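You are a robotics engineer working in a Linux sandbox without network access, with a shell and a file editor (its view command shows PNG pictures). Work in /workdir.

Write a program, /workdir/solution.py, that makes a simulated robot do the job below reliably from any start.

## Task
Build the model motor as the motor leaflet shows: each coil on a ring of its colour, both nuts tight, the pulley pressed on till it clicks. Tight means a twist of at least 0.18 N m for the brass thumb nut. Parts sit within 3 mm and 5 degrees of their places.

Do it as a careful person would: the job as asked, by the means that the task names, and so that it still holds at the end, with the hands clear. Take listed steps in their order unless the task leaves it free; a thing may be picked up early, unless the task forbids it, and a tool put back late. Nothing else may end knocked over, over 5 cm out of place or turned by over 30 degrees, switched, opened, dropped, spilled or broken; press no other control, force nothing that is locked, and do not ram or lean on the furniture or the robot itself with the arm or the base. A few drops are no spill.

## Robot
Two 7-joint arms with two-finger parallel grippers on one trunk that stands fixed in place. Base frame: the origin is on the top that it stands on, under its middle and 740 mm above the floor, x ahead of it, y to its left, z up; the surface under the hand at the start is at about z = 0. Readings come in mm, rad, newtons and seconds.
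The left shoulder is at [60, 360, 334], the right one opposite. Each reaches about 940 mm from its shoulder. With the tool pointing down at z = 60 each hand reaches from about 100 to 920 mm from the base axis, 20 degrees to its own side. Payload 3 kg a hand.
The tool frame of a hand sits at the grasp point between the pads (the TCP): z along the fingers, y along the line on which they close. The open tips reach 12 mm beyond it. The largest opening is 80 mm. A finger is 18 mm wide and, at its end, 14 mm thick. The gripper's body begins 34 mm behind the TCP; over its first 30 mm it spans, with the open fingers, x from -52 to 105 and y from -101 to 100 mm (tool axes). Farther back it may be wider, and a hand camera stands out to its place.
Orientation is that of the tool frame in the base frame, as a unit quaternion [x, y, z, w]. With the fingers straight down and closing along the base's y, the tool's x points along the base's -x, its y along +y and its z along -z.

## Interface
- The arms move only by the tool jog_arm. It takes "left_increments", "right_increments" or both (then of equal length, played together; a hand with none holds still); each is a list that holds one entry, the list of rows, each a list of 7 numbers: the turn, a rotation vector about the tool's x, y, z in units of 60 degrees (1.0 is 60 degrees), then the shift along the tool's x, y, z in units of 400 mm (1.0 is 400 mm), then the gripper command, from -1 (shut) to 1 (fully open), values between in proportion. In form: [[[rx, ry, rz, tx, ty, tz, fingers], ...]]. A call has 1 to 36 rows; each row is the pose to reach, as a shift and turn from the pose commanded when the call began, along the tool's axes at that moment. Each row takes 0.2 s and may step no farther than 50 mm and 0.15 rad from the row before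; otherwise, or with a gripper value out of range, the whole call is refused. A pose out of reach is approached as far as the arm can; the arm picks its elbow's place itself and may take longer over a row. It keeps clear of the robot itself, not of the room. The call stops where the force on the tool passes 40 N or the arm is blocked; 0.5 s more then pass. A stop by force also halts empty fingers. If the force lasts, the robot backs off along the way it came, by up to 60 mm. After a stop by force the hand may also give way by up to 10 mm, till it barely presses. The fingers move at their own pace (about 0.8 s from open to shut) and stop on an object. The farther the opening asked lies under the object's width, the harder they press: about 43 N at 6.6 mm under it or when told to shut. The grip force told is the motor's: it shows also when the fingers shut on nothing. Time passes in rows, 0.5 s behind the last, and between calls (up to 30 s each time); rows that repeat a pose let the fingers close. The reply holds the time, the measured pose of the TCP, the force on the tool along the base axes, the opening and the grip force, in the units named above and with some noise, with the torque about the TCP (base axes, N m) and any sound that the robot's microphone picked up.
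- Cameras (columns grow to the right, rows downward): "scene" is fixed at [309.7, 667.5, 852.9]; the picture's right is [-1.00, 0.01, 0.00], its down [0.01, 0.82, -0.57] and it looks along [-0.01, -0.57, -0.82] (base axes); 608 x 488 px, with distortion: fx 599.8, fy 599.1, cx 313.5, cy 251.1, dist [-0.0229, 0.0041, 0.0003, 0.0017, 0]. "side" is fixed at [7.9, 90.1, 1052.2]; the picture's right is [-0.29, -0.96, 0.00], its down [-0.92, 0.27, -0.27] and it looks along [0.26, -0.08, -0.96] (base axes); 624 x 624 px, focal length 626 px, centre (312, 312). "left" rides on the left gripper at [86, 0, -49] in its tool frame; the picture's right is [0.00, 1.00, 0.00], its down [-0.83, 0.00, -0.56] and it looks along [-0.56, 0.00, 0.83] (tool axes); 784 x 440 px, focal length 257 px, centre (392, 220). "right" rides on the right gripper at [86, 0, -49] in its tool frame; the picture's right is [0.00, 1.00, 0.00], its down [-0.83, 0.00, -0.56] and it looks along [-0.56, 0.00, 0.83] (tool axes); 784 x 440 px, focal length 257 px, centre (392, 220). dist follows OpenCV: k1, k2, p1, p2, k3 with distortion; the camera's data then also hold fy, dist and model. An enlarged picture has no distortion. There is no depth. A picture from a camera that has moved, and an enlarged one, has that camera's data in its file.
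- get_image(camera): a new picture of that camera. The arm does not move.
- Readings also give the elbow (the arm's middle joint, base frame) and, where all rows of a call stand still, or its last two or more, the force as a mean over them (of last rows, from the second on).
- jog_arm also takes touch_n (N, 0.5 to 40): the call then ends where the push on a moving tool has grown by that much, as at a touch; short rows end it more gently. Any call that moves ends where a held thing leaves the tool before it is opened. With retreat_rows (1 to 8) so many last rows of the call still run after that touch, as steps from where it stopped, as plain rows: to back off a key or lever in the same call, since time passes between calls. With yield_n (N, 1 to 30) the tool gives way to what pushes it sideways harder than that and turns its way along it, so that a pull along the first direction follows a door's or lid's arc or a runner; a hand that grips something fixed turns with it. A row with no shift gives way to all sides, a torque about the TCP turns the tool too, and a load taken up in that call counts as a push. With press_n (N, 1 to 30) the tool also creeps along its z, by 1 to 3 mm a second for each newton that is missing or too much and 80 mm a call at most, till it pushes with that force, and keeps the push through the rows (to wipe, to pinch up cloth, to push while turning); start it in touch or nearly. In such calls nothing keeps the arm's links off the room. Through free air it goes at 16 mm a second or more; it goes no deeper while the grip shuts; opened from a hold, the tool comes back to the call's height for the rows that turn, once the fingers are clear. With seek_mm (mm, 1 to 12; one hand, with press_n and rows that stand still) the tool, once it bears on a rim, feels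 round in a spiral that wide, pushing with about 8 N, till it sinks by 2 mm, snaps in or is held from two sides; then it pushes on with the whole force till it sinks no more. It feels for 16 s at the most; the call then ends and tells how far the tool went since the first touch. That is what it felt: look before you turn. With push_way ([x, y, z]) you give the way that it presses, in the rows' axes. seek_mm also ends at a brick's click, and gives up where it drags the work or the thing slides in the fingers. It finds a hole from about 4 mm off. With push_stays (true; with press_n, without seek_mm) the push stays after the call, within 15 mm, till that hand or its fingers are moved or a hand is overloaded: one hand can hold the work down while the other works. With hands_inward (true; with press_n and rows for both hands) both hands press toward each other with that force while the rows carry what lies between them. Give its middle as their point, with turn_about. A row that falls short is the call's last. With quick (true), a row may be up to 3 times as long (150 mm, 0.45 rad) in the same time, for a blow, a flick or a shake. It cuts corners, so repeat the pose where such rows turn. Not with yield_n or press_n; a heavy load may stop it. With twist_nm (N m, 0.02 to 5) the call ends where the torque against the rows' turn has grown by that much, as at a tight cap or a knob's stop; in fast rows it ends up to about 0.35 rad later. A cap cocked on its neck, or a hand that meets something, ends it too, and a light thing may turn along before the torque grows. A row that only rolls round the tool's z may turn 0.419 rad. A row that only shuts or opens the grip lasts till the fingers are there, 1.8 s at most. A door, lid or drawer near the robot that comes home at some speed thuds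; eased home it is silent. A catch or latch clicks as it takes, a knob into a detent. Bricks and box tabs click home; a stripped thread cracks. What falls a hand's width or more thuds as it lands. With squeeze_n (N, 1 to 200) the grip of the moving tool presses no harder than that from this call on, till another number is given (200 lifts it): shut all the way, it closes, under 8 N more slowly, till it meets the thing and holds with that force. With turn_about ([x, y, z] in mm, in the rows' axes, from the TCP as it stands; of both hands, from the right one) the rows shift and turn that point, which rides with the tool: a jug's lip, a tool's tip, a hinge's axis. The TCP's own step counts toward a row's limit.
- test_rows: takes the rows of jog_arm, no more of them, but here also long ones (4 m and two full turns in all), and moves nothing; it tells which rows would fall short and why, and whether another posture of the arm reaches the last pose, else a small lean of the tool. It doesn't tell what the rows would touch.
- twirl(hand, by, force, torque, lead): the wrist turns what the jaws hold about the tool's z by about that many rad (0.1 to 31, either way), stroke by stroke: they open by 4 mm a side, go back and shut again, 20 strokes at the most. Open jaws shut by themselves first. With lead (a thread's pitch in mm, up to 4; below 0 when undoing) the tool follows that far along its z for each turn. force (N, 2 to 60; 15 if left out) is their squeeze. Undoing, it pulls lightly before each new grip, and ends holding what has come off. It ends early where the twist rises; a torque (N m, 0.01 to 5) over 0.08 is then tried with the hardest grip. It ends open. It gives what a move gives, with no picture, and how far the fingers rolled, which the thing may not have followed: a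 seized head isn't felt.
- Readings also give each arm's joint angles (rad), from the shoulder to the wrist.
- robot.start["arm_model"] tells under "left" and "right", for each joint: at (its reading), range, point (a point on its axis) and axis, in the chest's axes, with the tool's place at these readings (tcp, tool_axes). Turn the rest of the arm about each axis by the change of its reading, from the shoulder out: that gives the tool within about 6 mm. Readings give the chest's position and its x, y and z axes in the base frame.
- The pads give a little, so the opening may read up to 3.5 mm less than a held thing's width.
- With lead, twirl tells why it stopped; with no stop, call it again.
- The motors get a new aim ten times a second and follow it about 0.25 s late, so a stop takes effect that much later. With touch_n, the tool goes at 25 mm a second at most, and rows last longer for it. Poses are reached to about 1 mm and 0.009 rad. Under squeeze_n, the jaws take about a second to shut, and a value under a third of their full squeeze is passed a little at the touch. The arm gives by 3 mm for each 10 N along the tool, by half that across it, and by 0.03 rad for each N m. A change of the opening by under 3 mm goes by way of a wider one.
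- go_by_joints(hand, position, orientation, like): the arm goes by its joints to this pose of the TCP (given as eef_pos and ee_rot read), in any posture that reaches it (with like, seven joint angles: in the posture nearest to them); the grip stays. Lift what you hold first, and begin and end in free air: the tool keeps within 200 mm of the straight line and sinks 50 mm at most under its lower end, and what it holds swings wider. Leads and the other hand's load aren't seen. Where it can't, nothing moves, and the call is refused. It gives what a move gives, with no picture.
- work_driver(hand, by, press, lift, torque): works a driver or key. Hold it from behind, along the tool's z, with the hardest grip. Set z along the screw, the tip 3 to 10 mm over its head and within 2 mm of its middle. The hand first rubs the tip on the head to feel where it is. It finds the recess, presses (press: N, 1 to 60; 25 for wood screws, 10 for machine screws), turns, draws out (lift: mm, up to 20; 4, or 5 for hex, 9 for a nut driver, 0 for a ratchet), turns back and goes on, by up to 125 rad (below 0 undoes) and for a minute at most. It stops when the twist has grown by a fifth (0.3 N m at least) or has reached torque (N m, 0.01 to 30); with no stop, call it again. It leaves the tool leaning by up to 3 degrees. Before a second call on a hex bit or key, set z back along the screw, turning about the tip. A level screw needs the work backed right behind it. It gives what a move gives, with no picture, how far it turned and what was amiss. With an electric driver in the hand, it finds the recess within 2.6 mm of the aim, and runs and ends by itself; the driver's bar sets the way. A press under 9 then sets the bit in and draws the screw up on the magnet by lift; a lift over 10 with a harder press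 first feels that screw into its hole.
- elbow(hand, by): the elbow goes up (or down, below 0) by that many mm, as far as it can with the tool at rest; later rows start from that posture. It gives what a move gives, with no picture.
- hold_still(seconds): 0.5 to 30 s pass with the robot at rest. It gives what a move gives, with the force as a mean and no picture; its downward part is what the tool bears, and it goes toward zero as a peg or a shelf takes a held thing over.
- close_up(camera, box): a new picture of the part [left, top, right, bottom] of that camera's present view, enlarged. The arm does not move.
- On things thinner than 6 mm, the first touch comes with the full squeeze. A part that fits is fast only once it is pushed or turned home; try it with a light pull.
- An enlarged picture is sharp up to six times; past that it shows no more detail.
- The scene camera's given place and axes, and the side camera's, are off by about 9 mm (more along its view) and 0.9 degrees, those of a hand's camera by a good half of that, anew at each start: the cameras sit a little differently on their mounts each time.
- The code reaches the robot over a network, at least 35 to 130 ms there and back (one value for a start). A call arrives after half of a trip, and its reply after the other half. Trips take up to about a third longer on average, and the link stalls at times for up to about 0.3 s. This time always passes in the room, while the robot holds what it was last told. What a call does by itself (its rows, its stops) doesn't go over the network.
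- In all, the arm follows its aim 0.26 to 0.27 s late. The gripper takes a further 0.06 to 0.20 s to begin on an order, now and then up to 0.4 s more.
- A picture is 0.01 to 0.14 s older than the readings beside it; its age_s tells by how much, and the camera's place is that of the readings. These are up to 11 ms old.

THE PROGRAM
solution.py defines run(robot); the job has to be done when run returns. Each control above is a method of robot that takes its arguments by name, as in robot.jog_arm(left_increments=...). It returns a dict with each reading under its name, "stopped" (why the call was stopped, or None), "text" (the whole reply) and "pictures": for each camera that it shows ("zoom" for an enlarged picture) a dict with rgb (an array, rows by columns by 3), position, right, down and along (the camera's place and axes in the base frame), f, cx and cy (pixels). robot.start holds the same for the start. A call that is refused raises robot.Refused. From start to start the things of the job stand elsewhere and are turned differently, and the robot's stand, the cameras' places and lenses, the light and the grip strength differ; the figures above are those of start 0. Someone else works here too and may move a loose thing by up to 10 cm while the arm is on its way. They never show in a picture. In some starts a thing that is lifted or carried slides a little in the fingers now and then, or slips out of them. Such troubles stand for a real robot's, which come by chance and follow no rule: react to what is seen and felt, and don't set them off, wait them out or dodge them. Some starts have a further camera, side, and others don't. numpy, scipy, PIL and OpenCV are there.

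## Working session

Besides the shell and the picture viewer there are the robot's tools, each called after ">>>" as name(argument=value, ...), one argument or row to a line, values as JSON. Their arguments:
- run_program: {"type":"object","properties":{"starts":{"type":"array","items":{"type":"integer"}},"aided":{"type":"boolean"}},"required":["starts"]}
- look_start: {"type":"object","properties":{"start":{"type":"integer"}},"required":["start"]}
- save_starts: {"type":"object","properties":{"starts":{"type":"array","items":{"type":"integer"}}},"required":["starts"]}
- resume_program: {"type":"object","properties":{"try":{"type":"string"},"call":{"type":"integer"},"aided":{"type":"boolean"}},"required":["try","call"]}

Start 0 reads:
time_s: 0.0
left_eef_pos: [502.4, 232.4, 299.5]
left_ee_rot: [0.0, 1.0, 0.0, 0.0]
left_contact_force: [0.0, 0.1, 0.1]
left_wrist_torque: [-0.01, 0.01, -0.01]
left_width: 80.2
left_grip_force: 0.1
left_joint angles: [0.143, -0.223, 0.134, 2.405, 0.037, 0.958, 0.253]
left_elbow: [69.4, 348.2, 658.4]
right_eef_pos: [571.9, -265.2, 299.1]
right_ee_rot: [0.0, 1.0, 0.0, 0.0]
right_contact_force: [-0.6, 0.0, -0.2]
right_wrist_torque: [0.02, 0.0, -0.01]
right_width: 80.0
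right_grip_force: 0.0
right_joint angles: [0.108, -0.044, 0.075, 2.211, 0.003, 0.976, 0.18]
right_elbow: [124.1, -345.5, 650.3]
chest position: [-0.1, 0.1, 333.9]
chest axes: [[1.0, 0.0, 0.0], [0.0, 1.0, 0.0], [0.0, 0.0, 1.0]]
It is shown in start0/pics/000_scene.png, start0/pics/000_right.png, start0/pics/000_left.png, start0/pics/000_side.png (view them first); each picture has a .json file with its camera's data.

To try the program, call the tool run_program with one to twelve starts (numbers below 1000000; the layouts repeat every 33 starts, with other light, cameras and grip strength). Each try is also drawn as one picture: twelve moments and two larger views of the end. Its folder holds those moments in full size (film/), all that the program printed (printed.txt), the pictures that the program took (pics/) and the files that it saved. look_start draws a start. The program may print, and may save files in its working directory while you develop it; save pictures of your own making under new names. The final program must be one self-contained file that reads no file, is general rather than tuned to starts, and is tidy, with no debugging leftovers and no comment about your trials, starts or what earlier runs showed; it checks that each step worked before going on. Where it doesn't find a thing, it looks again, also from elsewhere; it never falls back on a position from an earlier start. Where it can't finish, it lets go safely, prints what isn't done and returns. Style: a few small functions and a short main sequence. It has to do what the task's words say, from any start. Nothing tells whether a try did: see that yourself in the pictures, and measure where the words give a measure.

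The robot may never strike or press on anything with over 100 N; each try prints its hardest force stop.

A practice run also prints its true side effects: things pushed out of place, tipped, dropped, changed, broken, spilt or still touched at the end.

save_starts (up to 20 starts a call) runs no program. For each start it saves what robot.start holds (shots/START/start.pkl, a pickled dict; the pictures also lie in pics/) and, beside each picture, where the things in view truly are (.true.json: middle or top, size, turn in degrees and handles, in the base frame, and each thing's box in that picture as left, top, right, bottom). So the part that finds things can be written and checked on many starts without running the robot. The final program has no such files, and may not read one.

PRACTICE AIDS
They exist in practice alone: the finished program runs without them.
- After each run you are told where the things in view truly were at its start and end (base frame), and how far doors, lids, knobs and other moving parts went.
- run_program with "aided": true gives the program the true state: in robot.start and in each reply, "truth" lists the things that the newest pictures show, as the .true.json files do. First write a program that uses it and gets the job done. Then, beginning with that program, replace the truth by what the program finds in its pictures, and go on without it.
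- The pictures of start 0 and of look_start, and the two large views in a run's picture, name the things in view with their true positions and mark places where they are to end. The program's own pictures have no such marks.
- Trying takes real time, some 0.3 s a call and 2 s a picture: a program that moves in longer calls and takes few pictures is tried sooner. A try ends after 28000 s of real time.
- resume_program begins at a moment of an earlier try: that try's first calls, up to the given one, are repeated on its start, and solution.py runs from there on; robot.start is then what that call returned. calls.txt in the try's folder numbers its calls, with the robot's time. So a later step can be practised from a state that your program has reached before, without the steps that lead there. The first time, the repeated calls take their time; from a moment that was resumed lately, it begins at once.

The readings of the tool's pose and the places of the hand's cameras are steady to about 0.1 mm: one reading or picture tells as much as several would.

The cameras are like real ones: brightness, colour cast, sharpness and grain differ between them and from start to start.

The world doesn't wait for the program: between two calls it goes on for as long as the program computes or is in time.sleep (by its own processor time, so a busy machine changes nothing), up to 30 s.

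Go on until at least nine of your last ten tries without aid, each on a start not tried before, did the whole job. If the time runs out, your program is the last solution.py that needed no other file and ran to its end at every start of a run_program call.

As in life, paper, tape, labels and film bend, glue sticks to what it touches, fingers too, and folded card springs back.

```bash
cd /workdir; ls -laR . | head -50; cat start0/pics/*.json; nproc; python3 -c "import sys,cv2,scipy,numpy;print(sys.version,cv2.__version__,scipy.__version__,numpy.__version__)"
```

```text
.:
total 16
drwxr-xr-x  4 agent agent 4096 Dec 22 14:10 .
drwxr-xr-x 22 root  root  4096 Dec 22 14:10 ..
drwxr-xr-x  2 agent agent 4096 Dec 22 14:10 pics
drwxr-xr-x  3 agent agent 4096 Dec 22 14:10 start0

./pics:
total 8
drwxr-xr-x 2 agent agent 4096 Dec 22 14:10 .
drwxr-xr-x 4 agent agent 4096 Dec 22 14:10 ..

./start0:
total 12
drwxr-xr-x 3 agent agent 4096 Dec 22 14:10 .
drwxr-xr-x 4 agent agent 4096 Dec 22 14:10 ..
drwxr-xr-x 2 agent agent 4096 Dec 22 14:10 pics

./start0/pics:
total 1840
drwxr-xr-x 2 agent agent   4096 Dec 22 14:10 .
drwxr-xr-x 3 agent agent   4096 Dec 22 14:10 ..
-rw-r--r-- 1 agent agent    189 Jan  1  1970 000_left.json
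-rw-r--r-- 1 agent agent 424742 Jan  1  1970 000_left.png
-rw-r--r-- 1 agent agent    191 Jan  1  1970 000_right.json
-rw-r--r-- 1 agent agent 394598 Jan  1  1970 000_right.png
-rw-r--r-- 1 agent agent    272 Jan  1  1970 000_scene.json
-rw-r--r-- 1 agent agent 395899 Jan  1  1970 000_scene.png
-rw-r--r-- 1 agent agent    194 Jan  1  1970 000_side.json
-rw-r--r-- 1 agent agent 635607 Jan  1  1970 000_side.png
{"position": [417.2, 232.1, 349.4], "right": [0.0007, 1.0, 0.0006], "down": [0.8272, -0.001, 0.562], "along": [0.562, 0.0001, -0.8272], "f": 256.9, "cx": 392.0, "cy": 220.0, "age_s": 0.053}{"position": [486.3, -265.2, 348.1], "right": [0.0008, 1.0, 0.0008], "down": [0.827, -0.0011, 0.5622], "along": [0.5622, 0.0002, -0.827], "f": 256.9, "cx": 392.0, "cy": 220.0, "age_s": 0.034}{"position": [309.7, 667.5, 852.9], "right": [-0.9999, 0.0108, 0.0], "down": [0.0089, 0.8229, -0.5681], "along": [-0.0061, -0.5681, -0.823], "f": 599.8, "cx": 313.5, "cy": 251.1, "fy": 599.1, "dist": [-0.0229, 0.0041, 0.0003, 0.0017, 0], "model": "radial", "age_s": 0.053}{"position": [7.9, 90.1, 1052.2], "right": [-0.2852, -0.9585, 0.0], "down": [-0.9236, 0.2748, -0.2673], "along": [0.2562, -0.0762, -0.9636], "f": 626.3, "cx": 312.0, "cy": 312.0, "age_s": 0.055}2
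3.13.15 (main, Aug  5 2026, 12:25:43) [GCC 15.3.0] 4.12.0 1.16.1 2.3.5
```

View /workdir/start0/pics/000_scene.png

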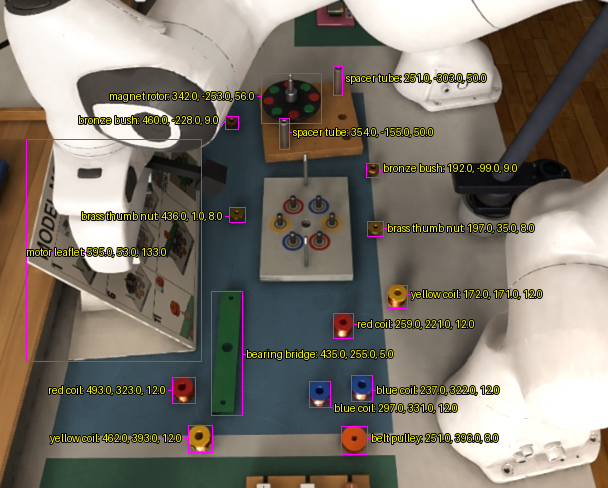

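View /workdir/start0/pics/000_right.png

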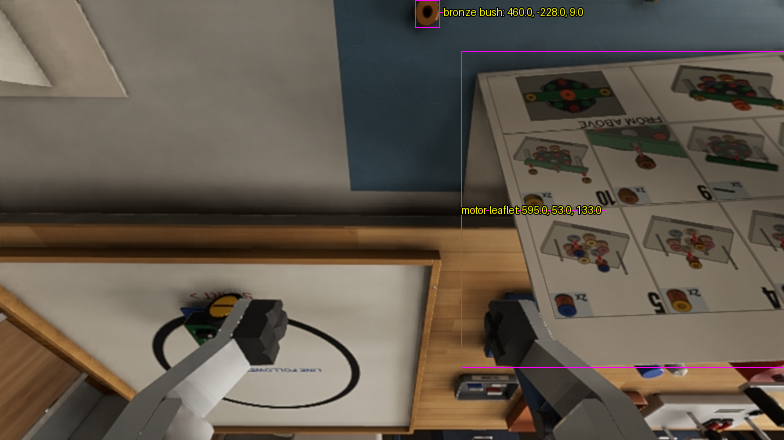

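View /workdir/start0/pics/000_left.png

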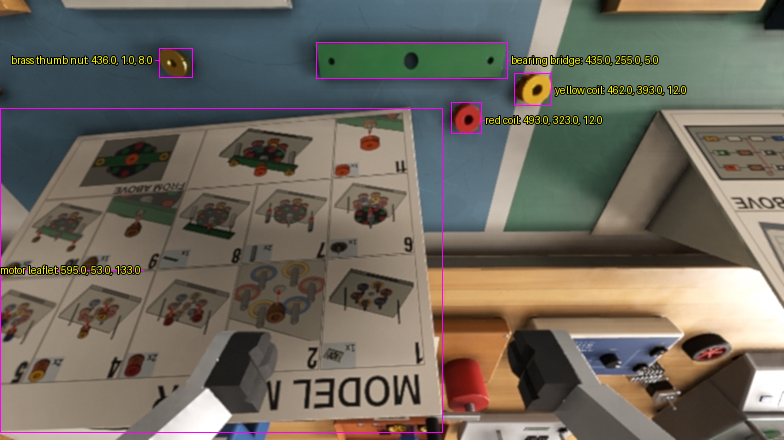

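View /workdir/start0/pics/000_side.png

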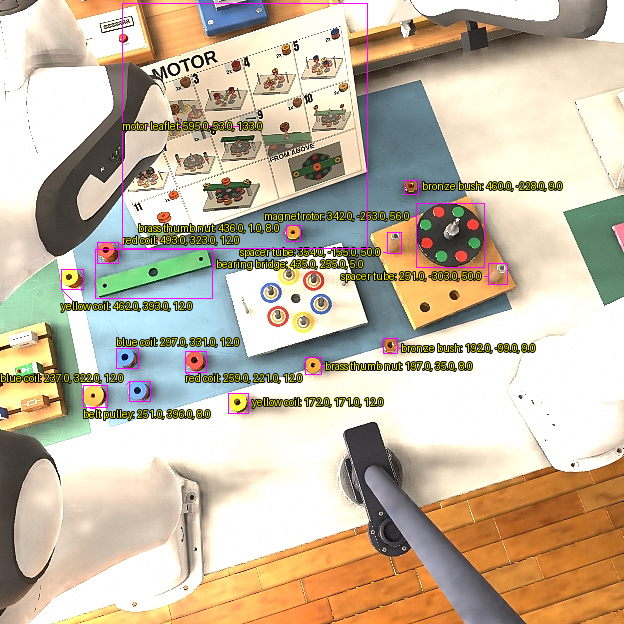

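>>> save_starts(
  starts=[0,1,2,3,4,5,6,7,8,9,10,11,12,13,14,15,16,17,18,19],
)

```text
shots/0: start.pkl, pics/000_scene.true.json, pics/000_right.true.json, pics/000_left.true.json, pics/000_side.true.json
shots/1: start.pkl, pics/000_scene.true.json, pics/000_right.true.json, pics/000_left.true.json, pics/000_side.true.json
shots/2: start.pkl, pics/000_scene.true.json, pics/000_right.true.json, pics/000_left.true.json, pics/000_side.true.json
shots/3: start.pkl, pics/000_scene.true.json, pics/000_right.true.json, pics/000_left.true.json, pics/000_side.true.json
shots/4: start.pkl, pics/000_scene.true.json, pics/000_right.true.json, pics/000_left.true.json, pics/000_side.true.json
shots/5: start.pkl, pics/000_scene.true.json, pics/000_right.true.json, pics/000_left.true.json, pics/000_side.true.json
shots/6: start.pkl, pics/000_scene.true.json, pics/000_right.true.json, pics/000_left.true.json, pics/000_side.true.json
shots/7: start.pkl, pics/000_scene.true.json, pics/000_right.true.json, pics/000_left.true.json, pics/000_side.true.json
shots/8: start.pkl, pics/000_scene.true.json, pics/000_right.true.json, pics/000_left.true.json, pics/000_side.true.json
shots/9: start.pkl, pics/000_scene.true.json, pics/000_right.true.json, pics/000_left.true.json, pics/000_side.true.json
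shots/10: start.pkl, pics/000_scene.true.json, pics/000_right.true.json, pics/000_left.true.json, pics/000_side.true.json
shots/11: start.pkl, pics/000_scene.true.json, pics/000_right.true.json, pics/000_left.true.json, pics/000_side.true.json
shots/12: start.pkl, pics/000_scene.true.json, pics/000_right.true.json, pics/000_left.true.json, pics/000_side.true.json
shots/13: start.pkl, pics/000_scene.true.json, pics/000_right.true.json, pics/000_left.true.json, pics/000_side.true.json
shots/14: start.pkl, pics/000_scene.true.json, pics/000_right.true.json, pics/000_left.true.json, pics/000_side.true.json
shots/15: start.pkl, pics/000_scene.true.json, pics/000_right.true.json, pics/000_left.true.json, pics/000_side.true.json
shots/16: start.pkl, pics/000_scene.true.json, pics/000_right.true.json, pics/000_left.true.json, pics/000_side.true.json
shots/17: start.pkl, pics/000_scene.true.json, pics/000_right.true.json, pics/000_left.true.json, pics/000_side.true.json
shots/18: start.pkl, pics/000_scene.true.json, pics/000_right.true.json, pics/000_left.true.json, pics/000_side.true.json
shots/19: start.pkl, pics/000_scene.true.json, pics/000_right.true.json, pics/000_left.true.json, pics/000_side.true.json
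```

```bash
cd /workdir; ls -R shots/0; cat shots/0/pics/*side*.true.json; echo; cat shots/0/pics/*scene*.true.json; python3 -c "
import pickle
s=pickle.load(open('shots/0/start.pkl','rb'))
for k,v in s.items():
    if k=='pictures':
        for c,p in v.items(): print(c,{a:(b if a!='rgb' else b.shape) for a,b in p.items()})
    else: print(k,v)
"
```

```text
shots/0:
pics
start.pkl

shots/0/pics:
000_left.json
000_left.png
000_left.true.json
000_right.json
000_right.png
000_right.true.json
000_scene.json
000_scene.png
000_scene.true.json
000_side.json
000_side.png
000_side.true.json
{"time_s": 0.0, "things": [{"name": "red coil", "centre": [493.0, 323.0, 12.0], "size": [30.0, 30.0, 24.0], "yaw": -106.0, "tilt": 0, "foot_top_z": [0.0, 24.0], "box": [97, 242, 118, 263]}, {"name": "yellow coil", "centre": [172.0, 171.0, 12.0], "size": [30.0, 30.0, 24.0], "yaw": -48.0, "tilt": 0, "foot_top_z": [0.0, 24.0], "box": [228, 393, 248, 413]}, {"name": "blue coil", "centre": [297.0, 331.0, 12.0], "size": [30.0, 30.0, 24.0], "yaw": 114.0, "tilt": 0, "foot_top_z": [0.0, 24.0], "box": [116, 348, 138, 368]}, {"name": "red coil", "centre": [259.0, 221.0, 12.0], "size": [30.0, 30.0, 24.0], "yaw": -152.0, "tilt": 0, "foot_top_z": [0.0, 24.0], "box": [185, 351, 206, 372]}, {"name": "yellow coil", "centre": [462.0, 393.0, 12.0], "size": [30.0, 30.0, 24.0], "yaw": -53.0, "tilt": 0, "foot_top_z": [0.0, 24.0], "box": [61, 269, 83, 289]}, {"name": "blue coil", "centre": [237.0, 322.0, 12.0], "size": [30.0, 30.0, 24.0], "yaw": -76.0, "tilt": 0, "foot_top_z": [0.0, 24.0], "box": [129, 381, 150, 401]}, {"name": "spacer tube", "centre": [251.0, -303.0, 50.0], "size": [16.0, 16.0, 60.0], "yaw": -84.0, "tilt": 0, "foot_top_z": [20.0, 80.0], "box": [488, 263, 507, 284]}, {"name": "spacer tube", "centre":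 [354.0, -155.0, 50.0], "size": [16.0, 16.0, 60.0], "yaw": -84.0, "tilt": 0, "foot_top_z": [20.0, 80.0], "box": [387, 232, 401, 253]}, {"name": "bronze bush", "centre": [460.0, -228.0, 9.0], "size": [24.0, 24.0, 18.0], "yaw": 97.0, "tilt": 0, "foot_top_z": [0.0, 18.0], "box": [404, 180, 418, 194]}, {"name": "magnet rotor", "centre": [342.0, -253.0, 56.0], "size": [116.0, 116.0, 104.0], "yaw": -84.0, "tilt": 0, "foot_top_z": [4.0, 108.0], "box": [416, 203, 484, 267]}, {"name": "bearing bridge", "centre": [435.0, 255.0, 5.0], "size": [200.0, 32.0, 10.0], "yaw": -90.0, "tilt": 0, "foot_top_z": [0.0, 10.0], "box": [95, 249, 212, 298]}, {"name": "bronze bush", "centre": [192.0, -99.0, 9.0], "size": [24.0, 24.0, 18.0], "yaw": 90.0, "tilt": 0, "foot_top_z": [0.0, 18.0], "box": [383, 338, 397, 353]}, {"name": "brass thumb nut", "centre": [197.0, 35.0, 8.0], "size": [26.0, 26.0, 15.0], "yaw": -42.0, "tilt": 0, "foot_top_z": [0.0, 15.0], "box": [305, 357, 321, 374]}, {"name": "brass thumb nut", "centre": [436.0, 1.0, 8.0], "size": [26.0, 26.0, 15.0], "yaw": -90.0, "tilt": 0, "foot_top_z": [0.0, 15.0], "box": [286, 225, 300, 241]}, {"name": "belt pulley", "centre": [251.0, 396.0, 8.0], "size": [34.0, 34.0, 16.0], "yaw": 7.0, "tilt": 0, "foot_top_z": [0.0, 16.0], "box": [83, 385, 107, 407]}, {"name": "motor leaflet", "centre": [595.0, 53.0, 133.0], "size": [420.0, 193.0, 265.0], "yaw": -86.0, "tilt": 0, "foot_top_z": [0.0, 265.0], "box": [122, 3, 367, 248]}]}
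{"time_s": 0.0, "things": [{"name": "red coil", "centre": [493.0, 323.0, 12.0], "size": [30.0, 30.0, 24.0], "yaw": -106.0, "tilt": 0, "foot_top_z": [0.0, 24.0], "box": [172, 377, 195, 403]}, {"name": "yellow coil", "centre": [172.0, 171.0, 12.0], "size": [30.0, 30.0, 24.0], "yaw": -48.0, "tilt": 0, "foot_top_z": [0.0, 24.0], "box": [387, 285, 407, 308]}, {"name": "blue coil", "centre": [297.0, 331.0, 12.0], "size": [30.0, 30.0, 24.0], "yaw": 114.0, "tilt": 0, "foot_top_z": [0.0, 24.0], "box": [309, 381, 330, 407]}, {"name": "red coil", "centre": [259.0, 221.0, 12.0], "size": [30.0, 30.0, 24.0], "yaw": -152.0, "tilt": 0, "foot_top_z": [0.0, 24.0], "box": [333, 313, 353, 338]}, {"name": "yellow coil", "centre": [462.0, 393.0, 12.0], "size": [30.0, 30.0, 24.0], "yaw": -53.0, "tilt": 0, "foot_top_z": [0.0, 24.0], "box": [188, 425, 212, 452]}, {"name": "blue coil", "centre": [237.0, 322.0, 12.0], "size": [30.0, 30.0, 24.0], "yaw": -76.0, "tilt": 0, "foot_top_z": [0.0, 24.0], "box": [351, 375, 372, 401]}, {"name": "spacer tube", "centre": [251.0, -303.0, 50.0], "size": [16.0, 16.0, 60.0], "yaw": -84.0, "tilt": 0, "foot_top_z": [20.0, 80.0], "box": [333, 66, 342, 95]}, {"name": "spacer tube", "centre": [354.0, -155.0, 50.0], "size": [16.0, 16.0, 60.0], "yaw": -84.0, "tilt": 0, "foot_top_z": [20.0, 80.0], "box": [279, 118, 289, 149]}, {"name": "bronze bush", "centre": [460.0, -228.0, 9.0], "size": [24.0, 24.0, 18.0], "yaw": 97.0, "tilt": 0, "foot_top_z": [0.0, 18.0], "box": [225, 116, 238, 129]}, {"name": "magnet rotor", "centre": [342.0, -253.0, 56.0], "size": [116.0, 116.0, 104.0], "yaw": -84.0, "tilt": 0, "foot_top_z": [4.0, 108.0], "box": [261, 73, 321, 123]}, {"name": "bearing bridge", "centre": [435.0, 255.0, 5.0], "size": [200.0, 32.0, 10.0], "yaw": -90.0, "tilt": 0, "foot_top_z":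 [0.0, 10.0], "box": [211, 291, 242, 415]}, {"name": "bronze bush", "centre": [192.0, -99.0, 9.0], "size": [24.0, 24.0, 18.0], "yaw": 90.0, "tilt": 0, "foot_top_z": [0.0, 18.0], "box": [366, 163, 379, 177]}, {"name": "brass thumb nut", "centre": [197.0, 35.0, 8.0], "size": [26.0, 26.0, 15.0], "yaw": -42.0, "tilt": 0, "foot_top_z": [0.0, 15.0], "box": [367, 221, 383, 236]}, {"name": "brass thumb nut", "centre": [436.0, 1.0, 8.0], "size": [26.0, 26.0, 15.0], "yaw": -90.0, "tilt": 0, "foot_top_z": [0.0, 15.0], "box": [229, 207, 245, 222]}, {"name": "belt pulley", "centre": [251.0, 396.0, 8.0], "size": [34.0, 34.0, 16.0], "yaw": 7.0, "tilt": 0, "foot_top_z": [0.0, 16.0], "box": [341, 426, 367, 454]}, {"name": "motor leaflet", "centre": [595.0, 53.0, 133.0], "size": [420.0, 193.0, 265.0], "yaw": -86.0, "tilt": 0, "foot_top_z": [0.0, 265.0], "box": [26, 139, 201, 361]}]}stopped None
text time_s: 0.0
left_eef_pos: [502.4, 232.4, 299.5]
left_ee_rot: [0.0, 1.0, 0.0, 0.0]
left_contact_force: [0.0, 0.1, 0.1]
left_wrist_torque: [-0.01, 0.01, -0.01]
left_width: 80.2
left_grip_force: 0.1
left_joint angles: [0.143, -0.223, 0.134, 2.405, 0.037, 0.958, 0.253]
left_elbow: [69.4, 348.2, 658.4]
right_eef_pos: [571.9, -265.2, 299.1]
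right_ee_rot: [0.0, 1.0, 0.0, 0.0]
right_contact_force: [-0.6, 0.0, -0.2]
right_wrist_torque: [0.02, 0.0, -0.01]
right_width: 80.0
right_grip_force: 0.0
right_joint angles: [0.108, -0.044, 0.075, 2.211, 0.003, 0.976, 0.18]
right_elbow: [124.1, -345.5, 650.3]
chest position: [-0.1, 0.1, 333.9]
chest axes: [[1.0, 0.0, 0.0], [0.0, 1.0, 0.0], [0.0, 0.0, 1.0]]
time_s 0.0
left_eef_pos [502.4, 232.4, 299.5]
left_ee_rot [0.0, 1.0, 0.0, 0.0]
left_contact_force [0.0, 0.1, 0.1]
left_wrist_torque [-0.01, 0.01, -0.01]
left_width 80.2
left_grip_force 0.1
left_joint angles [0.143, -0.223, 0.134, 2.405, 0.037, 0.958, 0.253]
left_elbow [69.4, 348.2, 658.4]
right_eef_pos [571.9, -265.2, 299.1]
right_ee_rot [0.0, 1.0, 0.0, 0.0]
right_contact_force [-0.6, 0.0, -0.2]
right_wrist_torque [0.02, 0.0, -0.01]
right_width 80.0
right_grip_force 0.0
right_joint angles [0.108, -0.044, 0.075, 2.211, 0.003, 0.976, 0.18]
right_elbow [124.1, -345.5, 650.3]
chest position [-0.1, 0.1, 333.9]
chest axes [[1.0, 0.0, 0.0], [0.0, 1.0, 0.0], [0.0, 0.0, 1.0]]
scene {'position': array([309.7, 667.5, 852.9]), 'right': array([-0.9999,  0.0108,  0.    ]), 'down': array([ 0.0089,  0.8229, -0.5681]), 'along': array([-0.0061, -0.5681, -0.823 ]), 'f': 599.8, 'cx': 313.5, 'cy': 251.1, 'fy': 599.1, 'dist': array([-0.0229,  0.0041,  0.0003,  0.0017,  0.    ]), 'model': 'radial', 'age_s': 0.053, 'rgb': (488, 608, 3)}
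right {'position': array([ 486.3, -265.2,  348.1]), 'right': array([8.e-04, 1.e+00, 8.e-04]), 'down': array([ 0.827 , -0.0011,  0.5622]), 'along': array([ 5.622e-01,  2.000e-04, -8.270e-01]), 'f': 256.9, 'cx': 392.0, 'cy': 220.0, 'age_s': 0.034, 'rgb': (440, 784, 3)}
left {'position': array([417.2, 232.1, 349.4]), 'right': array([7.e-04, 1.e+00, 6.e-04]), 'down': array([ 0.8272, -0.001 ,  0.562 ]), 'along': array([ 5.620e-01,  1.000e-04, -8.272e-01]), 'f': 256.9, 'cx': 392.0, 'cy': 220.0, 'age_s': 0.053, 'rgb': (440, 784, 3)}
side {'position': array([   7.9,   90.1, 1052.2]), 'right': array([-0.2852, -0.9585,  0.    ]), 'down': array([-0.9236,  0.2748, -0.2673]), 'along': array([ 0.2562, -0.0762, -0.9636]), 'f': 626.3, 'cx': 312.0, 'cy': 312.0, 'age_s': 0.055, 'rgb': (624, 624, 3)}
arm_model {'left': {'at': [0.14312, -0.22323, 0.13352, 2.40594, 0.03595, 0.95731, 0.25272], 'range': [[-2.86234, 2.86234], [-1.72788, 1.72788], [-2.86234, 2.86234], [0.10472, 3.03687], [-2.86234, 2.86234], [-0.57596, 3.12414], [-3.64774, 2.07694]], 'point': [[60.0, 360.0, 0.0], [60.0, 360.0, 0.0], [-9.2, 370.0, 308.2], [68.1, 347.7, 326.3], [417.3, 254.5, 172.6], [417.3, 254.5, 172.6], [502.5, 232.5, 65.6]], 'axis': [[0.0, 0.0, -1.0], [0.1427, 0.9898, 0.0], [0.2191, -0.0316, -0.9752], [0.2699, 0.9624, 0.0295], [-0.7917, 0.2044, 0.5757], [0.25, 0.9682, 0.0], [0.0001, -0.0001, 1.0]], 'slides': [False, False, False, False, False, False, False], 'tcp': [502.5, 232.5, -34.4], 'tool_axes': [[-1.0, 0.0, 0.0001], [0.0, 1.0, 0.0001], [-0.0001, 0.0001, -1.0]]}, 'right': {'at': [0.10838, -0.04433, 0.07418, 2.21063, 0.00384, 0.97512, 0.18029], 'range': [[-2.86234, 2.86234], [-1.72788, 1.72788], [-2.86234, 2.86234], [0.10472, 3.03687], [-2.86234, 2.86234], [-0.57596, 3.12414], [-3.64774, 2.07694]], 'point':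 [[60.0, -360.0, 0.0], [60.0, -360.0, 0.0], [46.1, -361.5, 315.7], [127.1, -346.5, 319.4], [485.3, -280.9, 172.2], [485.3, -280.9, 172.2], [571.9, -265.1, 65.2]], 'axis': [[0.0, 0.0, 1.0], [-0.1082, 0.9941, 0.0], [-0.044, -0.0048, 0.999], [-0.1816, 0.9834, -0.0033], [0.8143, 0.1485, -0.5611], [-0.1794, 0.9838, 0.0], [0.0, 0.0, -1.0]], 'slides': [False, False, False, False, False, False, False], 'tcp': [571.9, -265.1, -34.8], 'tool_axes': [[-1.0, 0.0, 0.0], [0.0, 1.0, 0.0], [0.0, 0.0, -1.0]]}}
```

>>> save_starts(
  starts=[20,21,22,23,24,25,26,27,28,29,30,31,32],
)

```text
shots/20: start.pkl, pics/000_scene.true.json, pics/000_right.true.json, pics/000_left.true.json, pics/000_side.true.json
shots/21: start.pkl, pics/000_scene.true.json, pics/000_right.true.json, pics/000_left.true.json, pics/000_side.true.json
shots/22: start.pkl, pics/000_scene.true.json, pics/000_right.true.json, pics/000_left.true.json, pics/000_side.true.json
shots/23: start.pkl, pics/000_scene.true.json, pics/000_right.true.json, pics/000_left.true.json, pics/000_side.true.json
shots/24: start.pkl, pics/000_scene.true.json, pics/000_right.true.json, pics/000_left.true.json, pics/000_side.true.json
shots/25: start.pkl, pics/000_scene.true.json, pics/000_right.true.json, pics/000_left.true.json, pics/000_side.true.json
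shots/26: start.pkl, pics/000_scene.true.json, pics/000_right.true.json, pics/000_left.true.json, pics/000_side.true.json
shots/27: start.pkl, pics/000_scene.true.json, pics/000_right.true.json, pics/000_left.true.json, pics/000_side.true.json
shots/28: start.pkl, pics/000_scene.true.json, pics/000_right.true.json, pics/000_left.true.json, pics/000_side.true.json
shots/29: start.pkl, pics/000_scene.true.json, pics/000_right.true.json, pics/000_left.true.json, pics/000_side.true.json
shots/30: start.pkl, pics/000_scene.true.json, pics/000_right.true.json, pics/000_left.true.json, pics/000_side.true.json
shots/31: start.pkl, pics/000_scene.true.json, pics/000_right.true.json, pics/000_left.true.json, pics/000_side.true.json
shots/32: start.pkl, pics/000_scene.true.json, pics/000_right.true.json, pics/000_left.true.json, pics/000_side.true.json
```

```bash
cd /workdir; mkdir -p v; python3 -c "
import pickle,cv2,numpy as np
for g in range(0,20,6):
    ims=[]
    for i in range(g,min(g+6,20)):
        s=pickle.load(open(f'shots/{i}/start.pkl','rb'))
        im=s['pictures']['scene']['rgb'][:,:,::-1].copy()
        im=cv2.resize(im,(608,488))
        cv2.putText(im,str(i),(10,30),0,1,(0,255,255),2)
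        ims.append(im)
    while len(ims)<6: ims.append(ims[0]*0)
    cv2.imwrite(f'v/sc{g}.png',np.vstack([np.hstack(ims[:3]),np.hstack(ims[3:])]))
for i in range(20):
    s=pickle.load(open(f'shots/{i}/start.pkl','rb'))
    print(i,s['left_eef_pos'],s['right_eef_pos'],s['chest position'],{c:(p['position'].tolist(),p['f'],p['rgb'].shape[:2]) for c,p in s['pictures'].items() if c!='right'})
"
```

```text
0 [502.4, 232.4, 299.5] [571.9, -265.2, 299.1] [-0.1, 0.1, 333.9] {'scene': ([309.7, 667.5, 852.9], 599.8, (488, 608)), 'left': ([417.2, 232.1, 349.4], 256.9, (440, 784)), 'side': ([7.9, 90.1, 1052.2], 626.3, (624, 624))}
1 [486.1, 236.1, 307.1] [607.6, -194.9, 349.0] [-0.0, -0.1, 334.0] {'scene': ([-94.5, -1.6, 879.0], 279.3, (488, 608)), 'left': ([400.2, 237.0, 357.5], 256.9, (440, 784)), 'side': ([497.7, -817.0, 420.4], 789.5, (624, 624))}
2 [648.4, 174.9, 256.1] [515.1, -383.1, 321.3] [-0.0, -0.0, 334.0] {'scene': ([385.8, -1062.0, 949.5], 651.3, (488, 608)), 'left': ([562.7, 175.9, 306.4], 256.9, (440, 784)), 'side': ([-2.3, -173.5, 1073.8], 630.8, (624, 624))}
3 [482.2, 467.8, 284.0] [603.7, 89.4, 333.3] [-0.0, 0.0, 333.9] {'scene': ([747.5, -390.8, 686.5], 543.4, (488, 608)), 'left': ([395.5, 466.9, 334.1], 256.9, (440, 784)), 'side': ([-17.1, 1259.9, 553.8], 755.5, (624, 624))}
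4 [491.8, 399.0, 255.3] [485.1, -3.7, 243.5] [0.0, -0.1, 333.9] {'scene': ([140.3, -742.0, 403.5], 607.5, (488, 608)), 'left': ([406.3, 398.2, 305.3], 256.9, (440, 784)), 'side': ([411.4, 972.4, 467.8], 712.1, (624, 624))}
5 [545.5, 118.5, 351.3] [428.4, -350.7, 314.9] [0.0, -0.1, 334.0] {'scene': ([-93.2, 5.3, 880.2], 246.2, (488, 608)), 'left': ([460.0, 117.8, 401.0], 256.9, (440, 784)), 'side': ([687.5, 759.6, 480.6], 686.8, (624, 624))}
6 [522.4, 201.0, 288.9] [515.8, -302.4, 248.8] [-0.0, -0.0, 333.9] {'scene': ([165.8, 793.7, 642.8], 496.8, (488, 608)), 'left': ([436.9, 201.6, 339.0], 256.9, (440, 784)), 'side': ([-3.3, 36.4, 1077.3], 603.0, (624, 624))}
7 [566.5, 140.5, 310.6] [416.5, -346.4, 323.7] [-0.1, 0.0, 333.8] {'scene': ([853.0, -571.6, 717.3], 544.8, (488, 608)), 'left': ([480.0, 140.0, 360.4], 256.9, (440, 784)), 'side': ([70.2, -52.1, 1088.5], 587.9, (624, 624))}
8 [600.9, 355.0, 334.9] [607.6, -191.4, 268.8] [-0.1, 0.1, 334.2] {'scene': ([389.1, -717.4, 742.4], 596.0, (488, 608)), 'left': ([513.9, 354.8, 385.0], 256.9, (440, 784)), 'side': ([75.2, 892.8, 556.1], 451.7, (624, 624))}
9 [567.0, 170.9, 301.2] [575.3, -244.5, 282.5] [-0.1, -0.0, 334.0] {'scene': ([512.2, 607.9, 701.1], 505.5, (488, 608)), 'left': ([481.4, 170.4, 350.9], 256.9, (440, 784)), 'side': ([-4.7, 133.9, 1043.0], 640.3, (624, 624))}
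10 [465.9, 411.3, 324.4] [576.7, -67.6, 330.6] [0.1, -0.1, 333.9] {'scene': ([581.0, -489.0, 739.3], 523.1, (488, 608)), 'left': ([379.7, 410.2, 374.8], 256.9, (440, 784)), 'side': ([81.5, 17.8, 1046.2], 633.1, (624, 624))}
11 [571.4, 263.9, 338.2] [497.3, -178.7, 352.1] [-0.0, -0.2, 334.1] {'scene': ([576.1, -784.1, 642.4], 535.2, (488, 608)), 'left': ([485.2, 262.8, 388.6], 256.9, (440, 784)), 'side': ([-130.2, 105.7, 1087.8], 505.2, (624, 624))}
12 [523.9, -4.7, 343.4] [498.5, -395.2, 335.2] [0.1, -0.0, 334.0] {'scene': ([555.7, 568.8, 711.3], 485.5, (488, 608)), 'left': ([438.1, -3.8, 393.5], 256.9, (440, 784)), 'side': ([39.4, 52.2, 1016.8], 689.6, (624, 624))}
13 [678.0, 171.4, 288.1] [513.1, -207.2, 265.1] [-0.1, 0.1, 334.0] {'scene': ([445.3, 683.4, 687.5], 497.1, (488, 608)), 'left': ([591.4, 171.0, 338.0], 256.9, (440, 784)), 'side': ([-82.5, -84.7, 1072.9], 641.3, (624, 624))}
14 [557.7, -51.3, 275.2] [403.2, -537.3, 269.3] [-0.1, 0.0, 334.1] {'scene': ([789.3, -690.5, 727.7], 482.7, (488, 608)), 'left': ([471.5, -52.3, 325.6], 256.9, (440, 784)), 'side': ([58.6, -35.6, 1091.7], 601.2, (624, 624))}
15 [552.5, 88.9, 255.2] [457.3, -415.6, 306.7] [0.0, 0.0, 333.9] {'scene': ([331.0, 643.6, 760.8], 564.0, (488, 608)), 'left': ([467.2, 89.2, 305.4], 256.9, (440, 784)), 'side': ([20.8, -937.9, 395.9], 749.2, (624, 624))}
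16 [553.2, -85.6, 322.4] [394.2, -577.4, 321.0] [-0.0, -0.1, 334.0] {'scene': ([606.6, 815.6, 834.6], 651.3, (488, 608)), 'left': ([466.3, -85.6, 372.4], 256.9, (440, 784)), 'side': ([44.7, -156.2, 1054.5], 739.9, (624, 624))}
17 [557.0, -71.0, 281.7] [393.0, -485.9, 318.9] [-0.1, -0.1, 334.0] {'scene': ([875.5, -668.8, 675.1], 625.8, (488, 608)), 'left': ([471.6, -70.5, 331.8], 256.9, (440, 784)), 'side': ([-290.0, -919.1, 477.2], 525.4, (624, 624))}
18 [592.9, -39.8, 338.2] [465.3, -484.7, 297.0] [0.1, 0.1, 334.0] {'scene': ([611.4, 374.8, 768.9], 564.9, (488, 608)), 'left': ([506.2, -39.3, 388.0], 256.9, (440, 784)), 'side': ([65.9, -956.8, 453.6], 857.2, (624, 624))}
19 [68.4, 779.7, 352.4] [624.0, 37.2, 287.4] [0.0, 0.0, 334.2] {'scene': ([1073.8, 1141.6, 924.9], 620.6, (488, 608)), 'left': ([-18.4, 779.7, 402.6], 256.9, (440, 784)), 'side': ([-130.9, -251.4, 979.7], 851.0, (624, 624))}
```

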